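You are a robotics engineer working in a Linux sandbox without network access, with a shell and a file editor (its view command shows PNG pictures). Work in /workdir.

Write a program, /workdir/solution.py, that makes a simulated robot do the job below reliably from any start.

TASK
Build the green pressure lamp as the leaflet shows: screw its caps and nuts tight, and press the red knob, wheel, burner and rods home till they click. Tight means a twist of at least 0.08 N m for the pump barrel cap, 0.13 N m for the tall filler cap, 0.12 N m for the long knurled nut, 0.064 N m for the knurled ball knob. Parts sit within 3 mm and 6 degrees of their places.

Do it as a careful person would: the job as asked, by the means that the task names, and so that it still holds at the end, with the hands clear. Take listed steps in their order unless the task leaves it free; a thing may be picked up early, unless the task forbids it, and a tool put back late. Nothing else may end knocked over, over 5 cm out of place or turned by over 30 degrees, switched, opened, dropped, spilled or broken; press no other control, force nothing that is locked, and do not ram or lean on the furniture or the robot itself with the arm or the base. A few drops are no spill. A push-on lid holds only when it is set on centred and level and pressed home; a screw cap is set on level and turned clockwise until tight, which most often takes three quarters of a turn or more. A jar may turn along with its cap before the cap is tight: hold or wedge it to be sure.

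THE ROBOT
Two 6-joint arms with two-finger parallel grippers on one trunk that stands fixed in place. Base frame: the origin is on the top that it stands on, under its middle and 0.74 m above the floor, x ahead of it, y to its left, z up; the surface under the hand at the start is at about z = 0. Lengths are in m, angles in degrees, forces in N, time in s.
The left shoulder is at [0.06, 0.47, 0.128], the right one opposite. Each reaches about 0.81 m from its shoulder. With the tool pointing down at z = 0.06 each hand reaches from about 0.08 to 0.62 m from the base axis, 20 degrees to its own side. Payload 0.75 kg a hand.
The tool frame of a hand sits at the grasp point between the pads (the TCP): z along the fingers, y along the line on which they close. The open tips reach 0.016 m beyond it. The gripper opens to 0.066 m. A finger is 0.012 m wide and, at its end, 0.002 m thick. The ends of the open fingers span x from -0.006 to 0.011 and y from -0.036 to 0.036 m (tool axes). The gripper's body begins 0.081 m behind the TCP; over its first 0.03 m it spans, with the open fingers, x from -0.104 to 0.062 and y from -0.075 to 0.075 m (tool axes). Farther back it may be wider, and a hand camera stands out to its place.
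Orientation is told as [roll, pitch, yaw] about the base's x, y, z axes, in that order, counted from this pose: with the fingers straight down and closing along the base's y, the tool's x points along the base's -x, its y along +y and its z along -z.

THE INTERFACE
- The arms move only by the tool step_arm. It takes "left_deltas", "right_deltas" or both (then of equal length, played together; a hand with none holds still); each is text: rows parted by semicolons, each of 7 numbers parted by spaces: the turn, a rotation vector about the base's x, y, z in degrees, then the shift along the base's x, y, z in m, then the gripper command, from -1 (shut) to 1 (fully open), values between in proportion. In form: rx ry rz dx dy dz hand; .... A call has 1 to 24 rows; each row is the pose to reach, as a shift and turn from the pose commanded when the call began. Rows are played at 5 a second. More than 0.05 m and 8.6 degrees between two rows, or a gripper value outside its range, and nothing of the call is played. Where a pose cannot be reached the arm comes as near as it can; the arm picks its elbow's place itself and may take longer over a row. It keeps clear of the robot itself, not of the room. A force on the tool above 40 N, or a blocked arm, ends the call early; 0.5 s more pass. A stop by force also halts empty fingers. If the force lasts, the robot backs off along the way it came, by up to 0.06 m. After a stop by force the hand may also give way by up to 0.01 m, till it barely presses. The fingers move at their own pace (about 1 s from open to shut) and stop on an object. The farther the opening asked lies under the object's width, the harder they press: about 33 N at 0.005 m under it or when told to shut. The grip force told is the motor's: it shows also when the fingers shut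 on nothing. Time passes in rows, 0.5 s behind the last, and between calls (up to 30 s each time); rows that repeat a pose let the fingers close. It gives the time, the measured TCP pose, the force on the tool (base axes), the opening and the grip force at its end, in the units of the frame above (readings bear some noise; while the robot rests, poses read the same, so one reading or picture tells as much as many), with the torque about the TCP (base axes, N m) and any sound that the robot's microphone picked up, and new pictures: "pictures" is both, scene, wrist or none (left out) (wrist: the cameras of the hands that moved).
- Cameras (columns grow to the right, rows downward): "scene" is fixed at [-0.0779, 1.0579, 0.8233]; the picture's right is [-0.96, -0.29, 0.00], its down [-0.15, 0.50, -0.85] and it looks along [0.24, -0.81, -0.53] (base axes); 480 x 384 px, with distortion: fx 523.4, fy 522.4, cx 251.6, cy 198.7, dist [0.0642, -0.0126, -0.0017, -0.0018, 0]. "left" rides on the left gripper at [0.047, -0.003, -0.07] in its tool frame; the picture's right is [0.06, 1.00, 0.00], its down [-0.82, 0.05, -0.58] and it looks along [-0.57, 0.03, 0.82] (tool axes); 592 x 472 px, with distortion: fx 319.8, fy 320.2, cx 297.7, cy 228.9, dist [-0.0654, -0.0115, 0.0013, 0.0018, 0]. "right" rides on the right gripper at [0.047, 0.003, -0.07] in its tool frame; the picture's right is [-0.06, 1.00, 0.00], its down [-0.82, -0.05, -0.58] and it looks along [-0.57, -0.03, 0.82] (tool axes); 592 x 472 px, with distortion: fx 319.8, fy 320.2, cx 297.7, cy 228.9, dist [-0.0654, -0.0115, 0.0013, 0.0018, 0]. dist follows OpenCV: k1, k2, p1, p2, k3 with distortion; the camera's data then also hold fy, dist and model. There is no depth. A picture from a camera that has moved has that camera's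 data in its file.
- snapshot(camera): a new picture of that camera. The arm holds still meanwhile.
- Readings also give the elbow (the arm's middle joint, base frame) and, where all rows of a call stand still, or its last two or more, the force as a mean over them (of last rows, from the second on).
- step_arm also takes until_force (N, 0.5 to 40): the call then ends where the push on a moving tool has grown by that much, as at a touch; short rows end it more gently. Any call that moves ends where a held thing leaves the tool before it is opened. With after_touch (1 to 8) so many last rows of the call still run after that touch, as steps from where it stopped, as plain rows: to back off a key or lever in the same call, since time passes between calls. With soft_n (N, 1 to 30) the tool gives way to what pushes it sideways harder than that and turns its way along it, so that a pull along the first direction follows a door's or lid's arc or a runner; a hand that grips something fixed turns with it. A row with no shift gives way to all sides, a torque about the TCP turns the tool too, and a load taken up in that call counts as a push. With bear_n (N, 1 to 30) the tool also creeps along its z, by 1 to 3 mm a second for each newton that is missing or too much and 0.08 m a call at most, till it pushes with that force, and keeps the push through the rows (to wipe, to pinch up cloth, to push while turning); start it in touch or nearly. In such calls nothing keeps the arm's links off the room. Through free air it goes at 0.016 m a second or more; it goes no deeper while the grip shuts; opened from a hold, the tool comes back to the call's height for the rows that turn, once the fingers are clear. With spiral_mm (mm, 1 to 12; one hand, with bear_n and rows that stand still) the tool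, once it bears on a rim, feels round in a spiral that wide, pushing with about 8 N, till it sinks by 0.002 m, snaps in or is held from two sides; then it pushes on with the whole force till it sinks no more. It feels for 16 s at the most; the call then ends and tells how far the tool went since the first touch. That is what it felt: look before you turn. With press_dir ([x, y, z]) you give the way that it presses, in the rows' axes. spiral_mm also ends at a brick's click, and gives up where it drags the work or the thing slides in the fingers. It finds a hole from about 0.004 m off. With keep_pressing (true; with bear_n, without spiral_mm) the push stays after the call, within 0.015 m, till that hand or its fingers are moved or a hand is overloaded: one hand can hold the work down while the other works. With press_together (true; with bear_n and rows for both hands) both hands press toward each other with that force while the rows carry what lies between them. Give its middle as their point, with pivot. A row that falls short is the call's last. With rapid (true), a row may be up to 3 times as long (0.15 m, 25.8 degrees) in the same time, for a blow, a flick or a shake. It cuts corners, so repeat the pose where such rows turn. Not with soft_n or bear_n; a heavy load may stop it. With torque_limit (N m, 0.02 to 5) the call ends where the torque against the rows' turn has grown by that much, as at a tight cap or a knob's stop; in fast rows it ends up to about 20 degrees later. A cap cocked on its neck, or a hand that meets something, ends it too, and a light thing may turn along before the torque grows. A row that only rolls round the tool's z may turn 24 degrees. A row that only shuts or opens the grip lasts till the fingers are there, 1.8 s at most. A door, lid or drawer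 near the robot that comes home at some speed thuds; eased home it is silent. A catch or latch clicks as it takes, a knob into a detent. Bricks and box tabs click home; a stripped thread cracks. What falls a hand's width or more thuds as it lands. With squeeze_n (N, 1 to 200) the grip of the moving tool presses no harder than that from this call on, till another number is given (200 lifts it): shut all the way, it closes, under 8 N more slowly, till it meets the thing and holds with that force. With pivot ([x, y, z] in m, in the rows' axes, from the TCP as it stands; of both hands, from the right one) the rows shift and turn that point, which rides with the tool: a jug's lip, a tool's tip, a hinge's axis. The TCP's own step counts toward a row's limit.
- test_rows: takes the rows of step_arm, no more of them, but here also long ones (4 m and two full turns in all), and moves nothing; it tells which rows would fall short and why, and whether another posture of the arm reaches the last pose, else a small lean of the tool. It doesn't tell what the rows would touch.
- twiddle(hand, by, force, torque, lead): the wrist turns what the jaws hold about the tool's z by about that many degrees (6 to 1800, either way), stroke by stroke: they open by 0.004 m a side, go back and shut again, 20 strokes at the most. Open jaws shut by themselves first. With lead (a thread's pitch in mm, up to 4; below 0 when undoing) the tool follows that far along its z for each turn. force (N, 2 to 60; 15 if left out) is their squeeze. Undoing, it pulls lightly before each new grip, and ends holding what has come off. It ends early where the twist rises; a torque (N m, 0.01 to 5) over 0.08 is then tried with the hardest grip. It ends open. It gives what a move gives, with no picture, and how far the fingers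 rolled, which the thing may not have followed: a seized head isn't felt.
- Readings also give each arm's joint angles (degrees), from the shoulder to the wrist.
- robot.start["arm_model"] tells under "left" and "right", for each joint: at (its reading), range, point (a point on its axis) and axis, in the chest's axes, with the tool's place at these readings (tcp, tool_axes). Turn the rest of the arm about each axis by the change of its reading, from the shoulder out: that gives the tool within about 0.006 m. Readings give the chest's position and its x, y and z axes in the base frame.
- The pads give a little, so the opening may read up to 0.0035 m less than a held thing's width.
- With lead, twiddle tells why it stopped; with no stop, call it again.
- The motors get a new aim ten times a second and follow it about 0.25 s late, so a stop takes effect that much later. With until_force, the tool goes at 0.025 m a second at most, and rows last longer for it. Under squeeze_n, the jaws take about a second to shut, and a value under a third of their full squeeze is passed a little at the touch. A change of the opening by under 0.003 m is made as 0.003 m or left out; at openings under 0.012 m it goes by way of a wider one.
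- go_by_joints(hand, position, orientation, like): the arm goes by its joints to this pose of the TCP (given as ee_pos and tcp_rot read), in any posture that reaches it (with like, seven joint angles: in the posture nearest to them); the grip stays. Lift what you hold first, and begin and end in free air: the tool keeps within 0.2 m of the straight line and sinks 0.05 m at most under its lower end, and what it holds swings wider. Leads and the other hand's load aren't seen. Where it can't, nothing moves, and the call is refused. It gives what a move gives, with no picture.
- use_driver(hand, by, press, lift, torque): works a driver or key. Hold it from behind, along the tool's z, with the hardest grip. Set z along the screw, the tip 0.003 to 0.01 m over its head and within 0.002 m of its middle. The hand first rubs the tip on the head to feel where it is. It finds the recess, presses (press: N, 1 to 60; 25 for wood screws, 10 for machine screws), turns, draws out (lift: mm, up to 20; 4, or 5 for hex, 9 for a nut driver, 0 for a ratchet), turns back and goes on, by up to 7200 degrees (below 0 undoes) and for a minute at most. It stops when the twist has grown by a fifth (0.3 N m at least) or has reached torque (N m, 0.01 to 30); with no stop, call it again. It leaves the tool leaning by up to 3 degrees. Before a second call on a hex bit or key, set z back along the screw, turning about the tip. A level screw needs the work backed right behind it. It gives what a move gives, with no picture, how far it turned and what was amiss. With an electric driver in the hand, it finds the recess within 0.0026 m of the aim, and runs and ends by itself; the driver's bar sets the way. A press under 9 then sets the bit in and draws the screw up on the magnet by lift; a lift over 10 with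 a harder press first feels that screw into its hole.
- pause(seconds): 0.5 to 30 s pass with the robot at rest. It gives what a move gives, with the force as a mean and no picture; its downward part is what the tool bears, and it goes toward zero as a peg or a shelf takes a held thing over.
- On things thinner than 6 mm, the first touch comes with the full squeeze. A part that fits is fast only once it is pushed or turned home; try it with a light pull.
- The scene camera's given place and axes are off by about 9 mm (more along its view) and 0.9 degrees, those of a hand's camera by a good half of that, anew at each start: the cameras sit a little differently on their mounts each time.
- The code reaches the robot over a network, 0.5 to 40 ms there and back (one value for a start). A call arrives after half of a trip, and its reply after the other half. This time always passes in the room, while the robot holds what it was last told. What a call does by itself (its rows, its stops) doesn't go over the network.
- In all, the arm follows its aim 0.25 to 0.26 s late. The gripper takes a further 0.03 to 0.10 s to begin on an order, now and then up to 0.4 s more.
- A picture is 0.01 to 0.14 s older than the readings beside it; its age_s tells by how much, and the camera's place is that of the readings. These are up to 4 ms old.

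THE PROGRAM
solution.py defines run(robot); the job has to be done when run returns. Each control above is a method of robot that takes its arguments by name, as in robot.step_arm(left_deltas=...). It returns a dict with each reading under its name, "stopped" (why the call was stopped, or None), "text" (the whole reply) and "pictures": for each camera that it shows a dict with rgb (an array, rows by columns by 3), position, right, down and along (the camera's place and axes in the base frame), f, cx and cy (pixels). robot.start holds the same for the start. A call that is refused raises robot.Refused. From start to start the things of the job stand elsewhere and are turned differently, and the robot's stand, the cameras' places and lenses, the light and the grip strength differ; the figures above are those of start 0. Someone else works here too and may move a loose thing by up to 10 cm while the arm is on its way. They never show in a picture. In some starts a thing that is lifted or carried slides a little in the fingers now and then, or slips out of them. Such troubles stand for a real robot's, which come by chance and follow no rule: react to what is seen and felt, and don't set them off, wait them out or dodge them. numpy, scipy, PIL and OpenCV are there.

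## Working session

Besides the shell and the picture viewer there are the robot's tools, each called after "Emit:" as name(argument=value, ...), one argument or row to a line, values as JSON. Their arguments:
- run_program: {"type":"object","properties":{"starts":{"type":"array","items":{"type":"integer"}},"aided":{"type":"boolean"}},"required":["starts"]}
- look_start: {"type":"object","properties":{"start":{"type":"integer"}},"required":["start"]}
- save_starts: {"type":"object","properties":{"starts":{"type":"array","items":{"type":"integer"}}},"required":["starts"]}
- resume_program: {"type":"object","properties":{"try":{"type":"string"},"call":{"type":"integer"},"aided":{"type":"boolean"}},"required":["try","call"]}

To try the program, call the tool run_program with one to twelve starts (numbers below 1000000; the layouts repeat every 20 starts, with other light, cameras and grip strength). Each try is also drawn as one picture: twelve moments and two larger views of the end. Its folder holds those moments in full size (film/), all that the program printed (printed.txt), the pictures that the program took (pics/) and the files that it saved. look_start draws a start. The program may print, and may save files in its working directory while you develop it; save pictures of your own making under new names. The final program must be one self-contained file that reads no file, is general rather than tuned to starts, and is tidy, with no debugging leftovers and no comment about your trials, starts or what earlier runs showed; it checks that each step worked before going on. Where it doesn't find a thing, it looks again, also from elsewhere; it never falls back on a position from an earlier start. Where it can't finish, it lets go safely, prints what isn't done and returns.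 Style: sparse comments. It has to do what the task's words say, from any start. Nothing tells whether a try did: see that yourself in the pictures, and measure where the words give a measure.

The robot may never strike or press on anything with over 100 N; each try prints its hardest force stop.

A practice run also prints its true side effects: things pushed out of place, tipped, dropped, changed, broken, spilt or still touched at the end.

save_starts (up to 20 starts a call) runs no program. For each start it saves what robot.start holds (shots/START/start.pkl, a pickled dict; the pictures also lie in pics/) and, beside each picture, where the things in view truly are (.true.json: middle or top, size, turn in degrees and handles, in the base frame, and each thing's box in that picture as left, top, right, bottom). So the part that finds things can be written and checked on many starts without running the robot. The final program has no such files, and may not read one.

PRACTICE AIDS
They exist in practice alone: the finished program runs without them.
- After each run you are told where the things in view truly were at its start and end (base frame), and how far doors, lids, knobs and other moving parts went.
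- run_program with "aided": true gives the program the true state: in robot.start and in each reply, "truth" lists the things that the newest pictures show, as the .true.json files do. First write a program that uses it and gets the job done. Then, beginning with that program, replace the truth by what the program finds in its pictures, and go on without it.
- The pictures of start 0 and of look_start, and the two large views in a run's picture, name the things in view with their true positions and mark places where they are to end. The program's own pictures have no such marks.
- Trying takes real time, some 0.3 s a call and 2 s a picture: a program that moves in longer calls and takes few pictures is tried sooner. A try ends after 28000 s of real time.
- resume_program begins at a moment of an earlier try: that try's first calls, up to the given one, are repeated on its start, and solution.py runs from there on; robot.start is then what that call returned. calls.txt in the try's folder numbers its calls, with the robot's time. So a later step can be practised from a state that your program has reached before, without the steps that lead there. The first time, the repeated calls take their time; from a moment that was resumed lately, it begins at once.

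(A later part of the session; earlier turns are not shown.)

Emit:
run_program(
  starts=[84,86,89,91,93,94,97,98,99,101,102,103],
  aided=true,
)

```text
start 84: the program ran to its end; ended at 1797 s after 1875 calls; force stops 0; side effects: none; picture: runs/018_start84/film.png
truly, at the start (base frame, m): leather-cupped plunger middle [0.35, -0.395, 0.045], turned -90.0 degrees; fuel strainer middle [0.382, -0.301, 0.023], turned 48.0 degrees; perforated collar middle [0.25, 0.07, 0.035], turned -153.0 degrees; burner plate middle [0.47, 0.095, 0.029], turned -90.0 degrees; brass heat baffle middle [0.305, 0.182, 0.027], turned -90.0 degrees; straight generator middle [0.35, -0.335, 0.057], turned -90.0 degrees; clean glass globe middle [0.48, -0.25, 0.062], turned -90.0 degrees; frame top ring middle [0.47, 0.25, 0.027], turned -90.0 degrees; green enamel hood middle [0.5, -0.405, 0.039], turned -94.0 degrees; pump barrel cap middle [0.275, -0.363, 0.019], turned -90.0 degrees; red pump knob middle [0.275, -0.414, 0.02], turned -90.0 degrees; tall filler cap middle [0.311, -0.308, 0.023], turned -176.0 degrees; black valve handwheel middle [0.275, -0.465, 0.019], turned -90.0 degrees; long knurled nut middle [0.241, -0.114, 0.022], turned 142.0 degrees; twin-mantle burner middle [0.359, -0.214, 0.034], turned 115.0 degrees; frame rod middle [0.265, 0.26, 0.059], turned -90.0 degrees
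truly, at the end (base frame, m): perforated collar middle [0.354, -0.079, 0.099], turned 180.0 degrees; burner plate middle [0.354, -0.08, 0.128], turned -87.0 degrees; brass heat baffle middle [0.354, -0.08, 0.13], turned -87.0 degrees; straight generator middle [0.327, -0.081, 0.169], turned -87.0 degrees; clean glass globe middle [0.353, -0.081, 0.175], turned -26.0 degrees; frame top ring middle [0.353, -0.081, 0.224], turned -173.0 degrees; green enamel hood middle [0.5, -0.405, 0.039], turned -94.0 degrees; pump barrel cap middle [0.357, -0.138, 0.087], turned -147.0 degrees; red pump knob middle [0.357, -0.138, 0.106], turned -135.0 degrees; tall filler cap middle [0.351, -0.022, 0.092], turned -20.0 degrees; black valve handwheel middle [0.296, -0.083, 0.095], turned -23.0 degrees; long knurled nut middle [0.327, -0.081, 0.142], turned 58.0 degrees; twin-mantle burner middle [0.341, -0.08, 0.204], turned -88.0 degrees; frame rod middle [0.309, -0.04, 0.172], turned -28.0 degrees; frame rod middle [0.394, -0.036, 0.172], turned -42.0 degrees; frame rod middle [0.314, -0.124, 0.172], turned 8.0 degrees
nut: the right arm was stopped on its way
ring: no grasp serves for the ring
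ring: no grasp serves for the ring
ring: no grasp serves for the ring
ring: no grasp serves for the ring
ring: no grasp serves for the ring

start 86: the program ran to its end; ended at 3200 s after 3034 calls; force stops 0; side effects: none; picture: runs/018_start86/film.png
truly, at the start (base frame, m): leather-cupped plunger middle [0.35, -0.345, 0.045], turned -90.0 degrees; fuel strainer middle [0.316, -0.334, 0.023], turned -81.0 degrees; perforated collar middle [0.26, 0.127, 0.035], turned 23.0 degrees; burner plate middle [0.47, 0.145, 0.029], turned -90.0 degrees; brass heat baffle middle [0.305, 0.232, 0.027], turned -90.0 degrees; straight generator middle [0.35, -0.285, 0.057], turned -90.0 degrees; clean glass globe middle [0.504, -0.192, 0.062], turned 9.0 degrees; frame top ring middle [0.47, 0.3, 0.027], turned -90.0 degrees; green enamel hood middle [0.47, -0.355, 0.039], turned -90.0 degrees; pump barrel cap middle [0.275, -0.313, 0.019], turned -90.0 degrees; red pump knob middle [0.275, -0.364, 0.02], turned -90.0 degrees; tall filler cap middle [0.275, -0.262, 0.023], turned -90.0 degrees; black valve handwheel middle [0.286, -0.418, 0.019], turned -123.0 degrees; long knurled nut middle [0.176, -0.284, 0.011], turned -22.0 degrees; twin-mantle burner middle [0.31, -0.201, 0.032], turned -175.0 degrees; frame rod middle [0.265, 0.31, 0.059], turned -90.0 degrees
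truly, at the end (base frame, m): perforated collar middle [0.358, -0.033, 0.099], turned 74.0 degrees; burner plate middle [0.358, -0.033, 0.128], turned -104.0 degrees; brass heat baffle middle [0.359, -0.033, 0.13], turned -103.0 degrees; clean glass globe middle [0.359, -0.034, 0.175], turned 61.0 degrees; frame top ring middle [0.358, -0.033, 0.215], turned 166.0 degrees; green enamel hood middle [0.36, -0.033, 0.244], turned -116.0 degrees; tall filler cap middle [0.371, 0.024, 0.092], turned 39.0 degrees; black valve handwheel middle [0.302, -0.02, 0.095], turned 27.0 degrees; long knurled nut middle [0.332, -0.027, 0.142], turned -123.0 degrees; twin-mantle burner middle [0.346, -0.029, 0.204], turned -105.0 degrees; frame rod middle [0.327, 0.018, 0.172], turned -27.0 degrees; frame rod middle [0.409, -0.002, 0.172], turned -27.0 degrees; frame rod middle [0.307, -0.064, 0.172], turned -12.0 degrees; knurled ball knob middle [0.359, -0.033, 0.283], turned -96.0 degrees; green lamp fount middle [0.359, -0.033, 0.076], turned -103.0 degrees; lamp parts board middle [0.39, -0.03, 0.014], turned -90.0 degrees
collar: the collar is not where it was
ball: the ball is not tight

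start 89: the program ran to its end; ended at 1815 s after 1863 calls; force stops 0; side effects: none; picture: runs/018_start89/film.png
truly, at the start (base frame, m): leather-cupped plunger middle [0.3, -0.345, 0.045], turned -90.0 degrees; fuel strainer middle [0.236, -0.368, 0.023], turned 166.0 degrees; perforated collar middle [0.255, 0.125, 0.035], turned -90.0 degrees; burner plate middle [0.42, 0.145, 0.029], turned -90.0 degrees; brass heat baffle middle [0.255, 0.232, 0.027], turned -90.0 degrees; straight generator middle [0.3, -0.285, 0.057], turned -90.0 degrees; clean glass globe middle [0.4, -0.204, 0.062], turned 178.0 degrees; frame top ring middle [0.42, 0.3, 0.027], turned -90.0 degrees; green enamel hood middle [0.463, -0.368, 0.039], turned 67.0 degrees; pump barrel cap middle [0.225, -0.313, 0.019], turned -90.0 degrees; red pump knob middle [0.266, -0.31, 0.02], turned 107.0 degrees; tall filler cap middle [0.343, -0.3, 0.023], turned -153.0 degrees; black valve handwheel middle [0.225, -0.415, 0.019], turned -90.0 degrees; long knurled nut middle [0.132, -0.097, 0.011], turned 46.0 degrees; twin-mantle burner middle [0.283, -0.215, 0.032], turned -115.0 degrees; frame rod middle [0.215, 0.31, 0.059], turned -90.0 degrees
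truly, at the end (base frame, m): perforated collar middle [0.31, -0.032, 0.099], turned -38.0 degrees; burner plate middle [0.31, -0.033, 0.128], turned -111.0 degrees; brass heat baffle middle [0.309, -0.032, 0.13], turned -113.0 degrees; straight generator middle [0.285, -0.022, 0.169], turned -154.0 degrees; clean glass globe middle [0.31, -0.033, 0.175], turned 145.0 degrees; frame top ring middle [0.31, -0.033, 0.224], turned -17.0 degrees; green enamel hood middle [0.463, -0.368, 0.039], turned 66.0 degrees; pump barrel cap middle [0.288, -0.086, 0.087], turned 175.0 degrees; red pump knob middle [0.288, -0.085, 0.106], turned 13.0 degrees; tall filler cap middle [0.331, 0.022, 0.092], turned 129.0 degrees; black valve handwheel middle [0.256, -0.01, 0.095], turned -64.0 degrees; long knurled nut middle [0.284, -0.022, 0.142], turned -33.0 degrees; twin-mantle burner middle [0.297, -0.026, 0.204], turned -115.0 degrees; frame rod middle [0.286, 0.022, 0.172], turned -38.0 degrees; frame rod middle [0.364, -0.009, 0.172], turned -38.0 degrees; frame rod middle [0.255, -0.057, 0.172], turned -8.0 degrees
nut: the left arm was stopped
nut: the nut is not between the fingers
ring: no grasp serves for the ring
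ring: no grasp serves for the ring
ring: no grasp serves for the ring
ring: no grasp serves for the ring
ring: no grasp serves for the ring

start 91: the program ran to its end; ended at 3202 s after 3194 calls; force stops 0; side effects: gl ball nut is still touched; picture: runs/018_start91/film.png
truly, at the start (base frame, m): leather-cupped plunger middle [0.3, -0.345, 0.045], turned -90.0 degrees; fuel strainer middle [0.325, -0.42, 0.023], turned 14.0 degrees; perforated collar middle [0.255, 0.125, 0.035], turned -90.0 degrees; burner plate middle [0.42, 0.145, 0.029], turned -90.0 degrees; brass heat baffle middle [0.255, 0.232, 0.027], turned -90.0 degrees; straight generator middle [0.3, -0.285, 0.057], turned -90.0 degrees; clean glass globe middle [0.415, -0.222, 0.062], turned 180.0 degrees; frame top ring middle [0.42, 0.3, 0.027], turned -90.0 degrees; green enamel hood middle [0.455, -0.375, 0.039], turned -31.0 degrees; pump barrel cap middle [0.259, -0.308, 0.019], turned -18.0 degrees; red pump knob middle [0.337, -0.343, 0.02], turned -20.0 degrees; tall filler cap middle [0.225, -0.262, 0.023], turned -90.0 degrees; black valve handwheel middle [0.209, -0.428, 0.019], turned -123.0 degrees; long knurled nut middle [0.102, -0.231, 0.01], turned -24.0 degrees; twin-mantle burner middle [0.292, -0.2, 0.094], turned -90.0 degrees; frame rod middle [0.215, 0.31, 0.059], turned -90.0 degrees
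truly, at the end (base frame, m): perforated collar middle [0.306, -0.03, 0.099], turned -23.0 degrees; burner plate middle [0.305, -0.03, 0.128], turned -100.0 degrees; brass heat baffle middle [0.304, -0.03, 0.13], turned -102.0 degrees; clean glass globe middle [0.306, -0.031, 0.175], turned 144.0 degrees; frame top ring middle [0.305, -0.03, 0.215], turned 79.0 degrees; green enamel hood middle [0.306, -0.03, 0.244], turned 92.0 degrees; tall filler cap middle [0.316, 0.027, 0.092], turned -125.0 degrees; black valve handwheel middle [0.248, -0.019, 0.095], turned 180.0 degrees; long knurled nut middle [0.278, -0.025, 0.142], turned -170.0 degrees; twin-mantle burner middle [0.292, -0.027, 0.204], turned -104.0 degrees; frame rod middle [0.271, 0.019, 0.172], turned -27.0 degrees; frame rod middle [0.354, 0.004, 0.172], turned -40.0 degrees; frame rod middle [0.257, -0.064, 0.172], turned -26.0 degrees; knurled ball knob middle [0.305, -0.03, 0.283], turned -23.0 degrees; green lamp fount middle [0.305, -0.03, 0.076], turned -101.0 degrees; lamp parts board middle [0.34, -0.03, 0.014], turned -90.0 degrees
hood: the hood is not where it was
ball: the ball is not tight

start 93: the program ran to its end; ended at 1588 s after 1670 calls; force stops 0; side effects: none; picture: runs/018_start93/film.png
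truly, at the start (base frame, m): leather-cupped plunger middle [0.35, -0.345, 0.045], turned -90.0 degrees; fuel strainer middle [0.35, -0.405, 0.025], turned -90.0 degrees; perforated collar middle [0.268, 0.134, 0.035], turned 80.0 degrees; burner plate middle [0.47, 0.145, 0.029], turned -90.0 degrees; brass heat baffle middle [0.305, 0.232, 0.027], turned -90.0 degrees; straight generator middle [0.35, -0.285, 0.057], turned -90.0 degrees; clean glass globe middle [0.48, -0.2, 0.062], turned -90.0 degrees; frame top ring middle [0.47, 0.3, 0.027], turned -90.0 degrees; green enamel hood middle [0.484, -0.366, 0.039], turned -9.0 degrees; pump barrel cap middle [0.275, -0.313, 0.019], turned -90.0 degrees; red pump knob middle [0.382, -0.274, 0.02], turned 33.0 degrees; tall filler cap middle [0.275, -0.262, 0.023], turned -90.0 degrees; black valve handwheel middle [0.293, -0.419, 0.019], turned -109.0 degrees; long knurled nut middle [0.203, -0.16, 0.01], turned -175.0 degrees; twin-mantle burner middle [0.319, -0.188, 0.032], turned 124.0 degrees; frame rod middle [0.265, 0.31, 0.059], turned -90.0 degrees
truly, at the end (base frame, m): perforated collar middle [0.302, 0.128, 0.035], turned -104.0 degrees; burner plate middle [0.47, 0.145, 0.029], turned -90.0 degrees; brass heat baffle middle [0.305, 0.232, 0.027], turned -90.0 degrees; straight generator middle [0.35, -0.285, 0.057], turned -90.0 degrees; clean glass globe middle [0.48, -0.2, 0.062], turned -90.0 degrees; frame top ring middle [0.47, 0.3, 0.027], turned -90.0 degrees; green enamel hood middle [0.484, -0.366, 0.039], turned -9.0 degrees; pump barrel cap middle [0.367, -0.066, 0.089], turned -142.0 degrees; red pump knob middle [0.368, -0.068, 0.107], turned 125.0 degrees; tall filler cap middle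 [0.357, 0.048, 0.103], turned -158.0 degrees; black valve handwheel middle [0.304, -0.015, 0.103], turned 137.0 degrees; long knurled nut middle [0.203, -0.16, 0.01], turned -175.0 degrees; twin-mantle burner middle [0.319, -0.188, 0.032], turned 124.0 degrees; frame rod middle [0.265, 0.31, 0.059], turned -90.0 degrees; frame rod middle [0.298, 0.355, 0.059], turned -90.0 degrees; frame rod middle [0.331, 0.31, 0.059], turned -90.0 degrees
knob: the knob is not where it was
collar: the collar does not go on
collar: the collar does not go on
collar: the collar does not go on
collar: the collar does not go on
collar: the collar does not go on
collar: the collar does not go on

start 94: the program ran to its end; ended at 3200 s after 3170 calls; force stops 0; side effects: gl ball nut is still touched; picture: runs/018_start94/film.png
truly, at the start (base frame, m): leather-cupped plunger middle [0.35, -0.395, 0.045], turned -90.0 degrees; fuel strainer middle [0.35, -0.455, 0.025], turned -90.0 degrees; perforated collar middle [0.293, 0.068, 0.035], turned -162.0 degrees; burner plate middle [0.47, 0.095, 0.029], turned -90.0 degrees; brass heat baffle middle [0.305, 0.182, 0.027], turned -90.0 degrees; straight generator middle [0.35, -0.335, 0.057], turned -90.0 degrees; clean glass globe middle [0.502, -0.273, 0.062], turned 149.0 degrees; frame top ring middle [0.47, 0.25, 0.027], turned -90.0 degrees; green enamel hood middle [0.451, -0.436, 0.039], turned 171.0 degrees; pump barrel cap middle [0.275, -0.363, 0.019], turned -90.0 degrees; red pump knob middle [0.356, -0.305, 0.02], turned 75.0 degrees; tall filler cap middle [0.275, -0.312, 0.023], turned -90.0 degrees; black valve handwheel middle [0.297, -0.462, 0.019], turned 28.0 degrees; long knurled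 nut middle [0.191, -0.27, 0.011], turned 119.0 degrees; twin-mantle burner middle [0.319, -0.229, 0.032], turned 106.0 degrees; frame rod middle [0.265, 0.26, 0.059], turned -90.0 degrees
truly, at the end (base frame, m): perforated collar middle [0.354, -0.079, 0.099], turned -173.0 degrees; burner plate middle [0.354, -0.08, 0.128], turned -88.0 degrees; brass heat baffle middle [0.354, -0.08, 0.13], turned -88.0 degrees; clean glass globe middle [0.354, -0.081, 0.175], turned -130.0 degrees; frame top ring middle [0.354, -0.08, 0.215], turned -178.0 degrees; green enamel hood middle [0.354, -0.081, 0.244], turned 141.0 degrees; tall filler cap middle [0.353, -0.022, 0.092], turned 30.0 degrees; black valve handwheel middle [0.296, -0.081, 0.095], turned 76.0 degrees; long knurled nut middle [0.327, -0.08, 0.142], turned -125.0 degrees; twin-mantle burner middle [0.34, -0.08, 0.204], turned -88.0 degrees; frame rod middle [0.31, -0.04, 0.172], turned -44.0 degrees; frame rod middle [0.394, -0.036, 0.172], turned -46.0 degrees; knurled ball knob middle [0.354, -0.08, 0.283], turned -5.0 degrees; green lamp fount middle [0.354, -0.08, 0.076], turned -89.0 degrees; lamp parts board middle [0.39, -0.08, 0.014], turned -90.0 degrees; lamp building leaflet middle [0.68, -0.08, 0.133], turned -90.0 degrees
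ball: the ball is not tight

start 97: the program ran to its end; ended at 3202 s after 3115 calls; force stops 0; side effects: none; picture: runs/018_start97/film.png
truly, at the start (base frame, m): leather-cupped plunger middle [0.3, -0.345, 0.045], turned -90.0 degrees; fuel strainer middle [0.336, -0.322, 0.023], turned -35.0 degrees; perforated collar middle [0.288, 0.131, 0.035], turned 83.0 degrees; burner plate middle [0.42, 0.145, 0.029], turned -90.0 degrees; brass heat baffle middle [0.255, 0.232, 0.027], turned -90.0 degrees; straight generator middle [0.3, -0.285, 0.057], turned -90.0 degrees; clean glass globe middle [0.43, -0.2, 0.062], turned -90.0 degrees; frame top ring middle [0.42, 0.3, 0.027], turned -90.0 degrees; green enamel hood middle [0.461, -0.371, 0.039], turned 43.0 degrees; pump barrel cap middle [0.225, -0.313, 0.019], turned -90.0 degrees; red pump knob middle [0.225, -0.364, 0.02], turned -90.0 degrees; tall filler cap middle [0.225, -0.262, 0.023], turned -90.0 degrees; black valve handwheel middle [0.244, -0.415, 0.019], turned 99.0 degrees; long knurled nut middle [0.158, -0.291, 0.011], turned 135.0 degrees; twin-mantle burner middle [0.292, -0.2, 0.094], turned -90.0 degrees; frame rod middle [0.215, 0.31, 0.059], turned -90.0 degrees
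truly, at the end (base frame, m): perforated collar middle [0.306, -0.032, 0.099], turned 123.0 degrees; burner plate middle [0.307, -0.032, 0.128], turned -109.0 degrees; brass heat baffle middle [0.307, -0.032, 0.13], turned -111.0 degrees; straight generator middle [0.282, -0.022, 0.169], turned -163.0 degrees; clean glass globe middle [0.307, -0.032, 0.175], turned -156.0 degrees; frame top ring middle [0.308, -0.032, 0.215], turned 71.0 degrees; green enamel hood middle [0.307, -0.032, 0.244], turned 10.0 degrees; tall filler cap middle [0.327, 0.023, 0.092], turned -135.0 degrees; black valve handwheel middle [0.252, -0.012, 0.095], turned 76.0 degrees; long knurled nut middle [0.281, -0.022, 0.142], turned -129.0 degrees; twin-mantle burner middle [0.294, -0.027, 0.204], turned -112.0 degrees; frame rod middle [0.281, 0.022, 0.172], turned -49.0 degrees; frame rod middle [0.36, -0.006, 0.172], turned -35.0 degrees; frame rod middle [0.253, -0.058, 0.172], turned -20.0 degrees; knurled ball knob middle [0.307, -0.032, 0.283], turned -136.0 degrees; green lamp fount middle [0.307, -0.032, 0.076], turned -110.0 degrees
nut: the fingers do not get round the nut
ball: the ball is not tight

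start 98: the program ran to its end; ended at 3201 s after 3129 calls; force stops 0; side effects: gl ball nut is still touched; picture: runs/018_start98/film.png
truly, at the start (base frame, m): leather-cupped plunger middle [0.3, -0.345, 0.045], turned -90.0 degrees; fuel strainer middle [0.345, -0.277, 0.023], turned 177.0 degrees; perforated collar middle [0.248, 0.115, 0.035], turned 0.0 degrees; burner plate middle [0.42, 0.145, 0.029], turned -90.0 degrees; brass heat baffle middle [0.255, 0.232, 0.027], turned -90.0 degrees; straight generator middle [0.3, -0.285, 0.057], turned -90.0 degrees; clean glass globe middle [0.43, -0.2, 0.062], turned -90.0 degrees; frame top ring middle [0.42, 0.3, 0.027], turned -90.0 degrees; green enamel hood middle [0.432, -0.389, 0.039], turned -86.0 degrees; pump barrel cap middle [0.225, -0.343, 0.019], turned -33.0 degrees; red pump knob middle [0.272, -0.42, 0.02], turned 98.0 degrees; tall filler cap middle [0.222, -0.279, 0.023], turned -15.0 degrees; black valve handwheel middle [0.225, -0.415, 0.019], turned -90.0 degrees; long knurled nut middle [0.134, -0.305, 0.011], turned -94.0 degrees; twin-mantle burner middle [0.28, -0.174, 0.032], turned 130.0 degrees; frame rod middle [0.215, 0.31, 0.059], turned -90.0 degrees
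truly, at the end (base frame, m): perforated collar middle [0.306, -0.03, 0.099], turned 70.0 degrees; burner plate middle [0.306, -0.03, 0.128], turned -96.0 degrees; brass heat baffle middle [0.306, -0.03, 0.13], turned -96.0 degrees; clean glass globe middle [0.306, -0.03, 0.175], turned -137.0 degrees; frame top ring middle [0.307, -0.03, 0.215], turned 84.0 degrees; green enamel hood middle [0.305, -0.031, 0.244], turned 43.0 degrees; tall filler cap middle [0.313, 0.028, 0.092], turned -113.0 degrees; black valve handwheel middle [0.248, -0.023, 0.095], turned -67.0 degrees; long knurled nut middle [0.279, -0.027, 0.142], turned -126.0 degrees; twin-mantle burner middle [0.293, -0.028, 0.204], turned -98.0 degrees; frame rod middle [0.269, 0.016, 0.172], turned -22.0 degrees; frame rod middle [0.352, 0.007, 0.172], turned -21.0 degrees; frame rod middle [0.26, -0.068, 0.172], turned -6.0 degrees; knurled ball knob middle [0.306, -0.03, 0.283], turned -128.0 degrees; green lamp fount middle [0.306, -0.03, 0.076], turned -97.0 degrees; lamp parts board middle [0.34, -0.03, 0.014], turned -90.0 degrees
ball: the ball is not tight

start 99: the program ran to its end; ended at 3201 s after 3232 calls; force stops 0; side effects: none; picture: runs/018_start99/film.png
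truly, at the start (base frame, m): leather-cupped plunger middle [0.3, -0.345, 0.045], turned -90.0 degrees; fuel strainer middle [0.326, -0.394, 0.023], turned -117.0 degrees; perforated collar middle [0.197, 0.115, 0.035], turned -85.0 degrees; burner plate middle [0.42, 0.145, 0.029], turned -90.0 degrees; brass heat baffle middle [0.255, 0.232, 0.027], turned -90.0 degrees; straight generator middle [0.3, -0.285, 0.057], turned -90.0 degrees; clean glass globe middle [0.439, -0.195, 0.062], turned -55.0 degrees; frame top ring middle [0.42, 0.3, 0.027], turned -90.0 degrees; green enamel hood middle [0.456, -0.366, 0.039], turned -69.0 degrees; pump barrel cap middle [0.337, -0.321, 0.019], turned 1.0 degrees; red pump knob middle [0.263, -0.325, 0.02], turned 64.0 degrees; tall filler cap middle [0.225, -0.262, 0.023], turned -90.0 degrees; black valve handwheel middle [0.225, -0.415, 0.019], turned -90.0 degrees; long knurled nut middle [0.143, -0.323, 0.01], turned -160.0 degrees; twin-mantle burner middle [0.313, -0.225, 0.033], turned -91.0 degrees; frame rod middle [0.215, 0.31, 0.059], turned -90.0 degrees
truly, at the end (base frame, m): perforated collar middle [0.306, -0.029, 0.099], turned 1.0 degrees; burner plate middle [0.307, -0.03, 0.128], turned -97.0 degrees; brass heat baffle middle [0.306, -0.03, 0.13], turned -97.0 degrees; clean glass globe middle [0.308, -0.03, 0.175], turned -106.0 degrees; frame top ring middle [0.307, -0.031, 0.215], turned 83.0 degrees; green enamel hood middle [0.308, -0.029, 0.244], turned -94.0 degrees; black valve handwheel middle [0.249, -0.022, 0.095], turned -51.0 degrees; long knurled nut middle [0.28, -0.026, 0.142], turned 44.0 degrees; twin-mantle burner middle [0.293, -0.027, 0.204], turned -98.0 degrees; frame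 rod middle [0.271, 0.017, 0.172], turned -24.0 degrees; frame rod middle [0.354, 0.006, 0.172], turned -23.0 degrees; frame rod middle [0.26, -0.066, 0.172], turned -6.0 degrees; knurled ball knob middle [0.307, -0.029, 0.283], turned 59.0 degrees; green lamp fount middle [0.307, -0.029, 0.076], turned -97.0 degrees; lamp parts board middle [0.34, -0.03, 0.014], turned -90.0 degrees; lamp building leaflet middle [0.631, -0.051, 0.133], turned -93.0 degrees
ball: the ball is not tight

start 101: the program ran to its end; ended at 3200 s after 3193 calls; force stops 0; side effects: gl ball nut is still touched; picture: runs/018_start101/film.png
truly, at the start (base frame, m): leather-cupped plunger middle [0.35, -0.345, 0.045], turned -90.0 degrees; fuel strainer middle [0.35, -0.405, 0.025], turned -90.0 degrees; perforated collar middle [0.305, 0.125, 0.035], turned -90.0 degrees; burner plate middle [0.47, 0.145, 0.029], turned -90.0 degrees; brass heat baffle middle [0.305, 0.232, 0.027], turned -90.0 degrees; straight generator middle [0.35, -0.285, 0.057], turned -90.0 degrees; clean glass globe middle [0.473, -0.206, 0.062], turned -166.0 degrees; frame top ring middle [0.47, 0.3, 0.027], turned -90.0 degrees; green enamel hood middle [0.471, -0.414, 0.039], turned 93.0 degrees; pump barrel cap middle [0.275, -0.313, 0.019], turned -90.0 degrees; red pump knob middle [0.421, -0.319, 0.02], turned 91.0 degrees; tall filler cap middle [0.275, -0.262, 0.023], turned -90.0 degrees; black valve handwheel middle [0.275, -0.415, 0.019], turned -90.0 degrees; long knurled nut middle [0.179, -0.156, 0.01], turned 109.0 degrees; twin-mantle burner middle [0.342, -0.2, 0.094], turned -90.0 degrees; frame rod middle [0.265, 0.31, 0.059], turned -90.0 degrees
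truly, at the end (base frame, m): perforated collar middle [0.354, -0.031, 0.099], turned -25.0 degrees; burner plate middle [0.354, -0.03, 0.128], turned -99.0 degrees; brass heat baffle middle [0.353, -0.03, 0.13], turned -100.0 degrees; clean glass globe middle [0.355, -0.03, 0.175], turned -113.0 degrees; frame top ring middle [0.354, -0.03, 0.215], turned 170.0 degrees; green enamel hood middle [0.355, -0.03, 0.244], turned -141.0 degrees; tall filler cap middle [0.365, 0.027, 0.092], turned -35.0 degrees; black valve handwheel middle [0.297, -0.019, 0.095], turned 95.0 degrees; long knurled nut middle [0.327, -0.025, 0.142], turned 137.0 degrees; twin-mantle burner middle [0.341, -0.027, 0.204], turned -101.0 degrees; frame rod middle [0.32, 0.019, 0.172], turned -40.0 degrees; frame rod middle [0.403, 0.005, 0.172], turned -40.0 degrees; frame rod middle [0.306, -0.064, 0.172], turned -11.0 degrees; knurled ball knob middle [0.354, -0.03, 0.283], turned -54.0 degrees; green lamp fount middle [0.354, -0.03, 0.076], turned -101.0 degrees; lamp parts board middle [0.39, -0.03, 0.014], turned -90.0 degrees
ball: the ball is not where it was
ball: the ball is not tight

start 102: the program ran to its end; ended at 3200 s after 3390 calls; force stops 0; side effects: gl ball nut is still touched; picture: runs/018_start102/film.png
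truly, at the start (base frame, m): leather-cupped plunger middle [0.35, -0.345, 0.045], turned -90.0 degrees; fuel strainer middle [0.372, -0.381, 0.023], turned 123.0 degrees; perforated collar middle [0.305, 0.125, 0.035], turned -90.0 degrees; burner plate middle [0.47, 0.145, 0.029], turned -90.0 degrees; brass heat baffle middle [0.305, 0.232, 0.027], turned -90.0 degrees; straight generator middle [0.35, -0.285, 0.057], turned -90.0 degrees; clean glass globe middle [0.48, -0.2, 0.062], turned -90.0 degrees; frame top ring middle [0.47, 0.3, 0.027], turned -90.0 degrees; green enamel hood middle [0.52, -0.361, 0.039], turned -81.0 degrees; pump barrel cap middle [0.407, -0.287, 0.019], turned -80.0 degrees; red pump knob middle [0.275, -0.364, 0.02], turned -90.0 degrees; tall filler cap middle [0.289, -0.268, 0.023], turned -95.0 degrees; black valve handwheel middle [0.275, -0.415, 0.019], turned -90.0 degrees; long knurled nut middle [0.193, -0.188, 0.011], turned 12.0 degrees; twin-mantle burner middle [0.317, -0.148, 0.032], turned 88.0 degrees; frame rod middle [0.265, 0.31, 0.059], turned -90.0 degrees
truly, at the end (base frame, m): perforated collar middle [0.362, -0.028, 0.099], turned -29.0 degrees; burner plate middle [0.362, -0.027, 0.128], turned -103.0 degrees; brass heat baffle middle [0.361, -0.027, 0.13], turned -103.0 degrees; clean glass globe middle [0.363, -0.028, 0.175], turned -42.0 degrees; frame top ring middle [0.361, -0.027, 0.215], turned 167.0 degrees; green enamel hood middle [0.363, -0.027, 0.244], turned -92.0 degrees; tall filler cap middle [0.375, 0.029, 0.092], turned 15.0 degrees; black valve handwheel middle [0.305, -0.013, 0.095], turned 39.0 degrees; long knurled nut middle [0.335, -0.02, 0.142], turned 142.0 degrees; twin-mantle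 burner middle [0.348, -0.023, 0.204], turned -106.0 degrees; frame rod middle [0.33, 0.023, 0.172], turned -28.0 degrees; frame rod middle [0.412, 0.004, 0.172], turned -29.0 degrees; frame rod middle [0.311, -0.059, 0.172], turned 2.0 degrees; knurled ball knob middle [0.361, -0.027, 0.283], turned 28.0 degrees; green lamp fount middle [0.361, -0.027, 0.076], turned -104.0 degrees; lamp parts board middle [0.39, -0.03, 0.014], turned -90.0 degrees
ball: the ball is not tight

start 103: the program ran to its end; ended at 1661 s after 1713 calls; force stops 0; side effects: none; picture: runs/018_start103/film.png
truly, at the start (base frame, m): leather-cupped plunger middle [0.3, -0.345, 0.045], turned -90.0 degrees; fuel strainer middle [0.342, -0.364, 0.023], turned 93.0 degrees; perforated collar middle [0.227, 0.125, 0.035], turned 1.0 degrees; burner plate middle [0.42, 0.145, 0.029], turned -90.0 degrees; brass heat baffle middle [0.255, 0.232, 0.027], turned -90.0 degrees; straight generator middle [0.3, -0.285, 0.057], turned -90.0 degrees; clean glass globe middle [0.461, -0.076, 0.062], turned 14.0 degrees; frame top ring middle [0.42, 0.3, 0.027], turned -90.0 degrees; green enamel hood middle [0.459, -0.369, 0.039], turned 21.0 degrees; pump barrel cap middle [0.225, -0.313, 0.019], turned -90.0 degrees; tall filler cap middle [0.225, -0.262, 0.023], turned -90.0 degrees; black valve handwheel middle [0.247, -0.415, 0.019], turned 28.0 degrees; long knurled nut middle [0.127, -0.26, 0.011], turned 41.0 degrees; twin-mantle burner middle [0.29, -0.165, 0.032], turned 67.0 degrees; frame rod middle [0.215, 0.31, 0.059], turned -90.0 degrees; frame rod middle [0.248, 0.355, 0.059], turned -90.0 degrees
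truly, at the end (base frame, m): perforated collar middle [0.307, -0.029, 0.099], turned 70.0 degrees; burner plate middle [0.308, -0.028, 0.128], turned -96.0 degrees; brass heat baffle middle [0.307, -0.029, 0.13], turned -96.0 degrees; straight generator middle [0.281, -0.025, 0.169], turned -142.0 degrees; clean glass globe middle [0.308, -0.028, 0.175], turned 34.0 degrees; frame top ring middle [0.309, -0.029, 0.217], turned 85.0 degrees; green enamel hood middle [0.459, -0.369, 0.039], turned 21.0 degrees; pump barrel cap middle [0.302, -0.086, 0.087], turned -171.0 degrees; red pump knob middle [0.302, -0.086, 0.106], turned -135.0 degrees; black valve handwheel middle [0.25, -0.023, 0.095], turned 11.0 degrees; long knurled nut middle [0.28, -0.026, 0.142], turned 77.0 degrees; twin-mantle burner middle [0.294, -0.027, 0.204], turned -96.0 degrees; frame rod middle [0.27, 0.018, 0.172], turned -22.0 degrees; frame rod middle [0.354, 0.009, 0.172], turned -22.0 degrees; frame rod middle [0.262, -0.066, 0.172], turned -5.0 degrees; frame rod middle [0.346, -0.074, 0.172], turned -31.0 degrees
ring: no grasp serves for the ring
ring: no grasp serves for the ring
ring: no grasp serves for the ring
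ring: no grasp serves for the ring
ring: no grasp serves for the ring
```

```bash
cd /workdir/runs; for s in 86 91 94 97 98 99 101 102; do echo "== $s"; R=018 /tmp/seg $s ball | grep -E "hold right" | head -1 | cut -c1-100;  R=018 /tmp/seg $s ball | grep -E "stroke|TROUBLE" | awk '{if($2=="TROUBLE")printf "\nTROUBLE "; else {split($8,a,"|"); printf "%s/%.1f ", $5, a[1]}}' | cut -c1-900; echo; done
```

```text
== 86
1869/1821   hold right cost 11.1 lean 24 turn 202 angle 45 [ 54.9   17.4   55.73   1.74  80.2  -23.8
0.00/265.4 0.00/265.2 0.00/265.1 0.00/265.0 0.00/264.9 0.00/264.8 0.00/264.8 0.00/264.7 0.00/264.6 0.00/264.5 0.00/264.3 0.00/264.2 0.00/264.2 0.00/264.1 0.00/264.0 0.00/263.9 0.00/263.7 0.00/263.6 0.00/263.5 0.00/263.5 0.00/263.3 0.00/263.2 0.00/263.1 0.00/263.0 0.00/262.9 0.00/262.8 0.00/262.7 0.00/262.5 0.00/262.5 0.00/262.4 0.00/262.3 0.00/262.2 0.00/262.1 0.00/262.1 0.00/262.0 0.00/261.9 0.00/261.7 0.00/261.6 0.00/261.6 0.00/261.5 0.00/261.4 0.00/261.3 0.00/261.2 0.00/261.1 0.00/261.0 0.00/260.9 0.00/260.8 0.00/260.7 0.00/260.6 0.01/260.4 0.01/260.4 0.00/260.3 0.00/260.2 0.02/260.1 0.00/260.0 0.01/259.8 0.02/259.7 0.02/259.6 0.04/259.6 0.02/259.6 0.01/259.6 0.05/259.6 0.01/259.6 0.03/259.6 0.02/259.6 0.00/259.7 0.03/259.7 0.02/259.7 0.01/259.7 0.02/259.7 0.00/259.7 0.01/259.7 0.00/259.6 0.00/259.6 0.02/259.6 0.00/259.6 0.00/259.6 0.01/259.7 0.01/259.6 0.02/259.6 
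TROUBLE 0.04/259.5 0.00/259.6 0.03/259.6 0.01/259.6 0.00/259.6 0.00/259.6 0.02/259.6 0.00/259.6 0.04/259.6 0.02/259.6 0.05/259.6 0.00/259.6 0.01/259.6 0.03/259.6 0.02/259.6 0.05/259.6 0.04/259.6 0.01/259.6 0.03/259.6 0.01/259.7 0.03/259.6 0.02/259.6 0.02/259.6 0.01/259.6 0.01/259.6 0.00/259.6 0.01/259.6 0.04/259.6 0.00/259.7 0.03/259.6 0.02/259.6 0.02/259.6 0.00/259.6 0.01/259.6 0.01/259.6 0.00/259.6 0.00/259.6 0.00/259.6 0.00/259.6 

== 91
1908/1854   hold right cost 9.5 lean 20 turn 202 angle 45 [ 60.4   14.44  58.99   2.67  82.79 -27.84
0.00/265.3 0.00/265.2 0.00/265.1 0.00/265.1 0.00/264.9 0.00/264.8 0.00/264.7 0.00/264.6 0.00/264.4 0.00/264.3 0.00/264.2 0.00/264.1 0.00/264.0 0.00/263.9 0.00/263.8 0.00/263.6 0.00/263.5 0.00/263.4 0.00/263.3 0.00/263.2 0.00/263.0 0.00/262.9 0.00/262.8 0.00/262.7 0.00/262.5 0.00/262.4 0.00/262.3 0.00/262.2 0.00/262.1 0.00/261.9 0.00/261.8 0.00/261.7 0.00/261.5 0.00/261.4 0.00/261.3 0.00/261.2 0.00/261.1 0.00/260.9 0.00/260.8 0.01/260.7 0.00/260.5 0.01/260.4 0.00/260.3 0.02/260.2 0.00/260.1 0.00/259.9 0.01/259.8 0.01/259.7 0.00/259.6 0.01/259.5 0.02/259.5 0.04/259.5 0.02/259.5 0.03/259.5 0.04/259.5 0.03/259.5 0.05/259.5 0.02/259.5 0.03/259.5 0.06/259.5 0.05/259.5 0.03/259.4 0.05/259.5 0.03/259.4 0.03/259.5 0.04/259.5 0.00/259.4 0.06/259.5 0.05/259.5 0.03/259.5 0.05/259.4 0.04/259.5 0.05/259.5 0.04/259.5 0.04/259.4 0.05/259.4 0.02/259.5 0.02/259.5 0.03/259.5 0.05/259.5 
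TROUBLE 0.05/259.5 0.08/259.4 0.04/259.5 0.10/259.5 0.05/259.5 0.07/259.5 0.09/259.4 0.05/259.5 0.08/259.4 0.07/259.6 0.09/259.5 0.12/259.4 0.05/259.5 0.09/259.5 0.05/259.5 0.07/259.5 0.06/259.6 0.04/259.6 0.07/259.5 0.05/259.6 0.06/259.6 0.07/259.5 0.04/259.6 0.05/259.6 0.06/259.6 0.05/259.6 0.06/259.6 0.07/259.5 0.06/259.6 0.07/259.5 0.01/259.6 0.07/259.6 0.05/259.6 0.06/259.6 0.05/259.6 0.06/259.6 0.07/259.6 0.07/259.6 0.08/259.6 0.06/259.6 0.05/259.6 0.06/259.7 0.05/259.6 0.06/259.6 

== 94
1995/1900   hold right cost 8.9 lean 16 turn 202 angle 45 [ 53.31  16.07  55.68  -0.03  90.09 -22.87
0.00/265.5 0.00/265.4 0.00/265.4 0.00/265.3 0.00/265.2 0.00/265.0 0.00/264.9 0.00/264.7 0.00/264.7 0.00/264.5 0.00/264.4 0.00/264.3 0.00/264.2 0.00/264.0 0.00/263.9 0.00/263.8 0.00/263.7 0.00/263.5 0.00/263.4 0.00/263.2 0.00/263.1 0.00/263.0 0.00/262.9 0.00/262.8 0.00/262.6 0.00/262.5 0.00/262.4 0.00/262.2 0.00/262.1 0.00/262.0 0.00/261.9 0.00/261.7 0.00/261.6 0.00/261.5 0.00/261.3 0.00/261.2 0.00/261.1 0.00/261.0 0.00/260.8 0.00/260.7 0.00/260.6 0.02/260.5 0.01/260.3 0.01/260.2 0.02/260.1 0.02/260.0 0.00/259.9 0.00/259.7 0.05/259.6 0.11/259.6 0.09/259.6 0.08/259.6 0.08/259.6 0.09/259.6 0.07/259.6 0.08/259.6 0.11/259.6 0.09/259.5 0.05/259.6 0.08/259.6 0.10/259.6 0.10/259.6 0.07/259.5 0.11/259.5 0.06/259.6 0.09/259.5 0.09/259.6 0.08/259.6 0.08/259.5 0.10/259.6 0.09/259.5 0.08/259.6 0.10/259.5 0.08/259.5 0.09/259.5 0.08/259.5 0.09/259.5 0.09/259.5 0.10/259.5 0.06/259.5 
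TROUBLE 0.05/259.6 0.01/259.5 0.04/259.5 0.02/259.5 0.05/259.6 0.02/259.5 0.08/259.5 0.02/259.6 0.02/259.6 0.03/259.6 0.02/259.6 0.04/259.6 0.03/259.6 0.02/259.6 0.00/259.6 0.03/259.6 0.02/259.6 0.03/259.6 0.02/259.6 0.07/259.6 0.02/259.6 0.04/259.6 0.03/259.5 0.00/259.5 0.05/259.6 0.02/259.5 0.00/259.5 0.04/259.5 0.03/259.5 0.02/259.5 0.05/259.5 0.08/259.5 0.00/259.6 0.03/259.5 0.03/259.5 0.04/259.5 0.00/259.5 0.02/259.5 

== 97
1868/1806   hold right cost 9.8 lean 20 turn 202 angle 45 [ 61.11  15.69  57.21  -0.21  84.26 -20.85
0.00/265.4 0.00/265.3 0.00/265.2 0.00/265.1 0.00/264.9 0.00/264.9 0.00/264.8 0.00/264.6 0.00/264.5 0.00/264.3 0.00/264.2 0.00/264.1 0.00/264.0 0.00/263.8 0.00/263.8 0.00/263.6 0.00/263.5 0.00/263.4 0.00/263.3 0.00/263.2 0.00/263.1 0.00/263.0 0.00/262.9 0.00/262.7 0.00/262.6 0.00/262.5 0.00/262.4 0.00/262.3 0.00/262.2 0.00/262.1 0.00/262.0 0.00/261.8 0.00/261.7 0.00/261.6 0.00/261.5 0.00/261.4 0.00/261.3 0.00/261.1 0.00/261.0 0.00/260.9 0.01/260.7 0.01/260.6 0.00/260.5 0.00/260.4 0.00/260.3 0.00/260.1 0.00/260.0 0.01/259.9 0.00/259.7 0.00/259.6 0.05/259.6 0.09/259.7 0.07/259.7 0.07/259.6 0.08/259.7 0.06/259.6 0.06/259.5 0.07/259.5 0.06/259.6 0.06/259.5 0.09/259.6 0.07/259.6 0.11/259.6 0.10/259.6 0.11/259.6 0.10/259.7 0.09/259.6 0.09/259.6 0.06/259.5 0.11/259.6 0.04/259.5 0.07/259.6 0.08/259.6 0.06/259.4 0.08/259.6 0.07/259.5 0.09/259.5 0.06/259.5 0.08/259.5 0.09/259.5 
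TROUBLE 0.06/259.6 0.05/259.5 0.09/259.5 0.05/259.5 0.08/259.5 0.10/259.5 0.12/259.5 0.02/259.5 0.10/259.5 0.09/259.4 0.03/259.5 0.09/259.4 0.08/259.4 0.04/259.5 0.04/259.5 0.07/259.5 0.10/259.5 0.01/259.5 0.03/259.5 0.02/259.5 0.04/259.5 0.04/259.4 0.08/259.4 0.02/259.5 0.09/259.5 0.09/259.5 0.00/259.5 0.08/259.5 0.11/259.5 0.04/259.5 0.00/259.5 0.04/259.5 0.04/259.5 0.08/259.5 0.06/259.5 0.04/259.5 0.08/259.5 0.04/259.5 0.03/259.5 0.05/259.5 

== 98
1875/1862   hold right cost 10.5 lean 24 turn 202 angle 45 [ 60.74  13.89  60.7   -1.38  81.75 -27.4
0.00/265.4 0.00/265.3 0.00/265.3 0.00/265.2 0.00/265.0 0.00/264.9 0.00/264.8 0.00/264.7 0.00/264.6 0.00/264.5 0.00/264.4 0.00/264.3 0.00/264.2 0.00/264.1 0.00/264.0 0.00/264.0 0.00/263.8 0.00/263.7 0.00/263.6 0.00/263.4 0.00/263.3 0.00/263.2 0.00/263.1 0.00/263.0 0.00/262.8 0.00/262.7 0.00/262.7 0.00/262.6 0.00/262.5 0.00/262.4 0.00/262.3 0.00/262.2 0.00/262.0 0.00/262.0 0.00/261.9 0.00/261.8 0.00/261.7 0.00/261.5 0.00/261.4 0.00/261.3 0.00/261.1 0.00/261.0 0.00/260.9 0.00/260.8 0.01/260.6 0.00/260.5 0.00/260.4 0.00/260.3 0.00/260.2 0.00/260.1 0.00/259.9 0.00/259.7 0.00/259.6 0.04/259.6 0.11/259.6 0.07/259.6 0.08/259.6 0.08/259.6 0.06/259.6 0.07/259.6 0.04/259.6 0.05/259.6 0.03/259.6 0.05/259.6 0.05/259.6 0.05/259.6 0.07/259.6 0.05/259.6 0.05/259.6 0.05/259.6 0.06/259.6 0.05/259.6 0.06/259.6 0.04/259.6 0.07/259.6 0.07/259.6 0.07/259.6 0.09/259.6 0.10/259.7 0.07/259.7 
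TROUBLE 0.02/259.6 0.08/259.6 0.01/259.5 0.03/259.5 0.07/259.5 0.06/259.6 0.02/259.6 0.00/259.5 0.03/259.5 0.04/259.5 0.06/259.5 0.04/259.5 0.05/259.5 0.04/259.5 0.08/259.5 0.05/259.5 0.05/259.5 0.06/259.5 0.05/259.7 0.02/259.7 0.03/259.7 0.01/259.7 0.04/259.7 0.05/259.7 0.08/259.7 0.03/259.7 0.06/259.7 0.06/259.7 0.06/259.7 0.04/259.7 0.03/259.7 0.04/259.7 0.06/259.7 0.07/259.7 0.04/259.7 0.09/259.7 0.07/259.7 0.05/259.7 0.07/259.7 0.08/259.7 step,/0.0 DEG,/0.0 

== 99
1858/1770   hold right cost 9.8 lean 20 turn 202 angle 45 [ 59.32  15.7   57.08   2.12  86.15 -24.84
0.00/265.3 0.00/265.2 0.00/265.1 0.00/265.1 0.00/264.9 0.00/264.8 0.00/264.7 0.00/264.6 0.00/264.5 0.00/264.4 0.00/264.3 0.00/264.2 0.00/264.1 0.00/264.0 0.00/263.9 0.00/263.7 0.00/263.6 0.00/263.5 0.00/263.4 0.00/263.3 0.00/263.2 0.00/263.1 0.00/263.0 0.00/262.9 0.00/262.7 0.00/262.6 0.00/262.5 0.00/262.4 0.00/262.3 0.00/262.2 0.00/262.1 0.00/262.0 0.00/261.9 0.00/261.8 0.00/261.6 0.00/261.5 0.00/261.4 0.00/261.3 0.00/261.2 0.00/261.1 0.00/261.0 0.00/260.8 0.00/260.8 0.00/260.7 0.00/260.6 0.01/260.5 0.00/260.3 0.00/260.2 0.00/260.1 0.00/260.0 0.01/259.9 0.01/259.8 0.00/259.7 0.04/259.6 0.06/259.6 0.05/259.6 0.03/259.6 0.04/259.5 0.05/259.5 0.05/259.5 0.07/259.5 0.08/259.6 0.08/259.6 0.05/259.5 0.07/259.5 0.07/259.6 0.04/259.5 0.09/259.6 0.07/259.6 0.08/259.6 0.07/259.6 0.07/259.6 0.09/259.6 0.10/259.6 0.08/259.6 0.06/259.6 0.09/259.6 0.07/259.6 0.08/259.6 0.09/259.6 
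TROUBLE 0.05/259.5 0.10/259.5 0.06/259.5 0.05/259.5 0.05/259.5 0.06/259.6 0.02/259.6 0.03/259.6 0.06/259.6 0.08/259.6 0.06/259.6 0.08/259.6 0.10/259.6 0.06/259.6 0.06/259.6 0.09/259.6 0.09/259.6 0.08/259.6 0.08/259.6 0.09/259.6 0.08/259.6 0.07/259.6 0.09/259.7 0.08/259.7 0.09/259.7 0.07/259.7 0.07/259.7 0.07/259.6 0.08/259.6 0.07/259.7 0.08/259.7 0.09/259.7 0.08/259.7 0.09/259.7 0.06/259.7 0.10/259.7 0.07/259.7 0.07/259.7 0.07/259.7 0.09/259.7 0.09/259.7 0.10/259.7 0.06/259.7 0.06/259.7 0.07/259.7 0.07/259.8 0.10/259.8 0.06/259.7 0.05/259.8 0.06/259.7 0.06/259.7 0.08/259.7 0.07/259.7 

== 101
1833/1761   hold right cost 12.4 lean 28 turn 195 angle 30 [ 55.28  16.76  57.58   2.14  78.36 -14.9

TROUBLE 0.00/265.6 0.00/265.6 0.00/265.5 0.00/265.5 0.00/265.3 0.00/265.4 0.00/265.4 0.00/265.3 0.00/265.2 0.00/265.1 0.00/265.1 0.00/265.0 0.00/264.9 0.00/264.9 0.00/264.8 0.00/264.8 0.00/264.7 0.00/264.6 0.00/264.6 0.00/264.6 0.00/264.4 0.00/264.4 0.00/264.3 0.00/264.2 0.00/264.2 0.00/264.1 0.00/264.0 0.00/264.0 0.00/263.9 0.00/263.9 0.00/263.8 0.00/263.8 0.00/263.6 0.00/263.6 0.00/263.5 0.00/263.4 0.00/263.4 0.00/263.3 0.00/263.2 0.00/263.2 0.00/263.1 0.00/263.0 0.00/263.0 0.00/262.9 0.00/262.8 0.00/262.8 0.00/262.7 0.00/262.7 0.00/262.6 0.00/262.5 0.00/262.4 0.00/262.4 0.00/262.3 0.00/262.3 0.00/262.2 0.00/262.1 0.00/262.0 0.00/262.0 0.00/262.0 0.00/261.9 0.00/261.8 0.00/261.7 0.00/261.7 0.00/261.6 0.00/261.6 0.00/261.5 0.00/261.4 0.00/261.4 0.00/261.3 0.00/261.3 0.00/261.2 0.00/261.1 0.00/261.0 0.00/261.0 0.00/261.0 0.00/260.8 0.05/260.8 0.02/260.8 0.00/260.7 0.01/260.7 0.04/260.6 0
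TROUBLE 0.00/259.5 0.00/259.5 0.01/259.5 0.00/259.5 0.00/259.5 0.01/259.5 0.00/259.4 0.00/259.5 0.00/259.5 0.00/259.5 0.00/259.5 0.00/259.5 0.02/259.5 0.00/259.5 0.00/259.5 0.00/259.5 0.00/259.5 0.00/259.5 0.00/259.5 0.00/259.5 0.00/259.5 0.01/259.5 0.00/259.5 0.00/259.5 0.00/259.5 0.00/259.5 0.00/259.5 

== 102
1823/1740   hold right cost 11.7 lean 28 turn 195 angle 30 [ 55.89  16.83  58.09   0.88  75.55 -13.8
0.00/265.6 0.00/265.5 0.00/265.5 0.00/265.5 0.00/265.4 0.00/265.3 0.00/265.2 0.00/265.2 0.00/265.2 0.00/265.1 0.00/265.0 0.00/265.0 0.00/264.9 0.00/264.9 0.00/264.8 0.00/264.7 0.00/264.7 0.00/264.6 0.00/264.5 0.00/264.5 0.00/264.5 0.00/264.4 0.00/264.3 0.00/264.2 0.00/264.2 0.00/264.2 0.00/264.1 0.00/264.1 0.00/264.0 0.00/263.9 0.00/263.9 0.00/263.8 0.00/263.7 0.00/263.7 0.00/263.6 0.00/263.5 0.00/263.5 0.00/263.4 0.00/263.4 0.00/263.3 0.00/263.2 0.00/263.1 0.00/263.1 0.00/263.0 0.00/262.9 0.00/262.9 0.00/262.8 0.00/262.8 0.00/262.7 0.00/262.6 0.00/262.6 0.00/262.5 0.00/262.5 0.00/262.4 0.00/262.3 0.00/262.3 0.00/262.2 0.00/262.1 0.00/262.1 0.00/262.0 0.00/262.0 0.00/261.9 0.00/261.9 0.00/261.8 0.00/261.7 0.00/261.6 0.00/261.6 0.00/261.5 0.00/261.5 0.00/261.4 0.00/261.3 0.00/261.3 0.00/261.2 0.00/261.1 0.00/261.1 0.00/261.0 0.00/260.9 0.00/260.9 0.02/260.8 0.01/260.7 0.00/260.7 0.00/260.
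TROUBLE 0.03/259.8 0.03/259.8 0.05/259.7 0.05/259.7 0.02/259.8 0.03/259.8 0.03/259.8 0.02/259.8 0.04/259.7 0.03/259.8 0.04/259.8 0.05/259.8 0.03/259.8 0.07/259.7 0.02/259.7 0.03/259.8 0.03/259.7 0.01/259.7 0.03/259.7 0.04/259.7 0.04/259.7 0.01/259.7 0.04/259.7 0.01/259.7 0.05/259.7 0.04/259.7 0.06/259.7 0.02/259.7 0.03/259.8 0.00/259.8 0.01/259.8 0.00/259.8 0.01/259.7 0.02/259.8 0.00/259.8 0.01/259.8 0.01/259.8 0.00/259.7 0.02/259.8 0.02/259.8 0.01/259.8 0.00/259.8 0.03/259.8 0.03/259.8 0.03/259.7 0.00/259.8 
```

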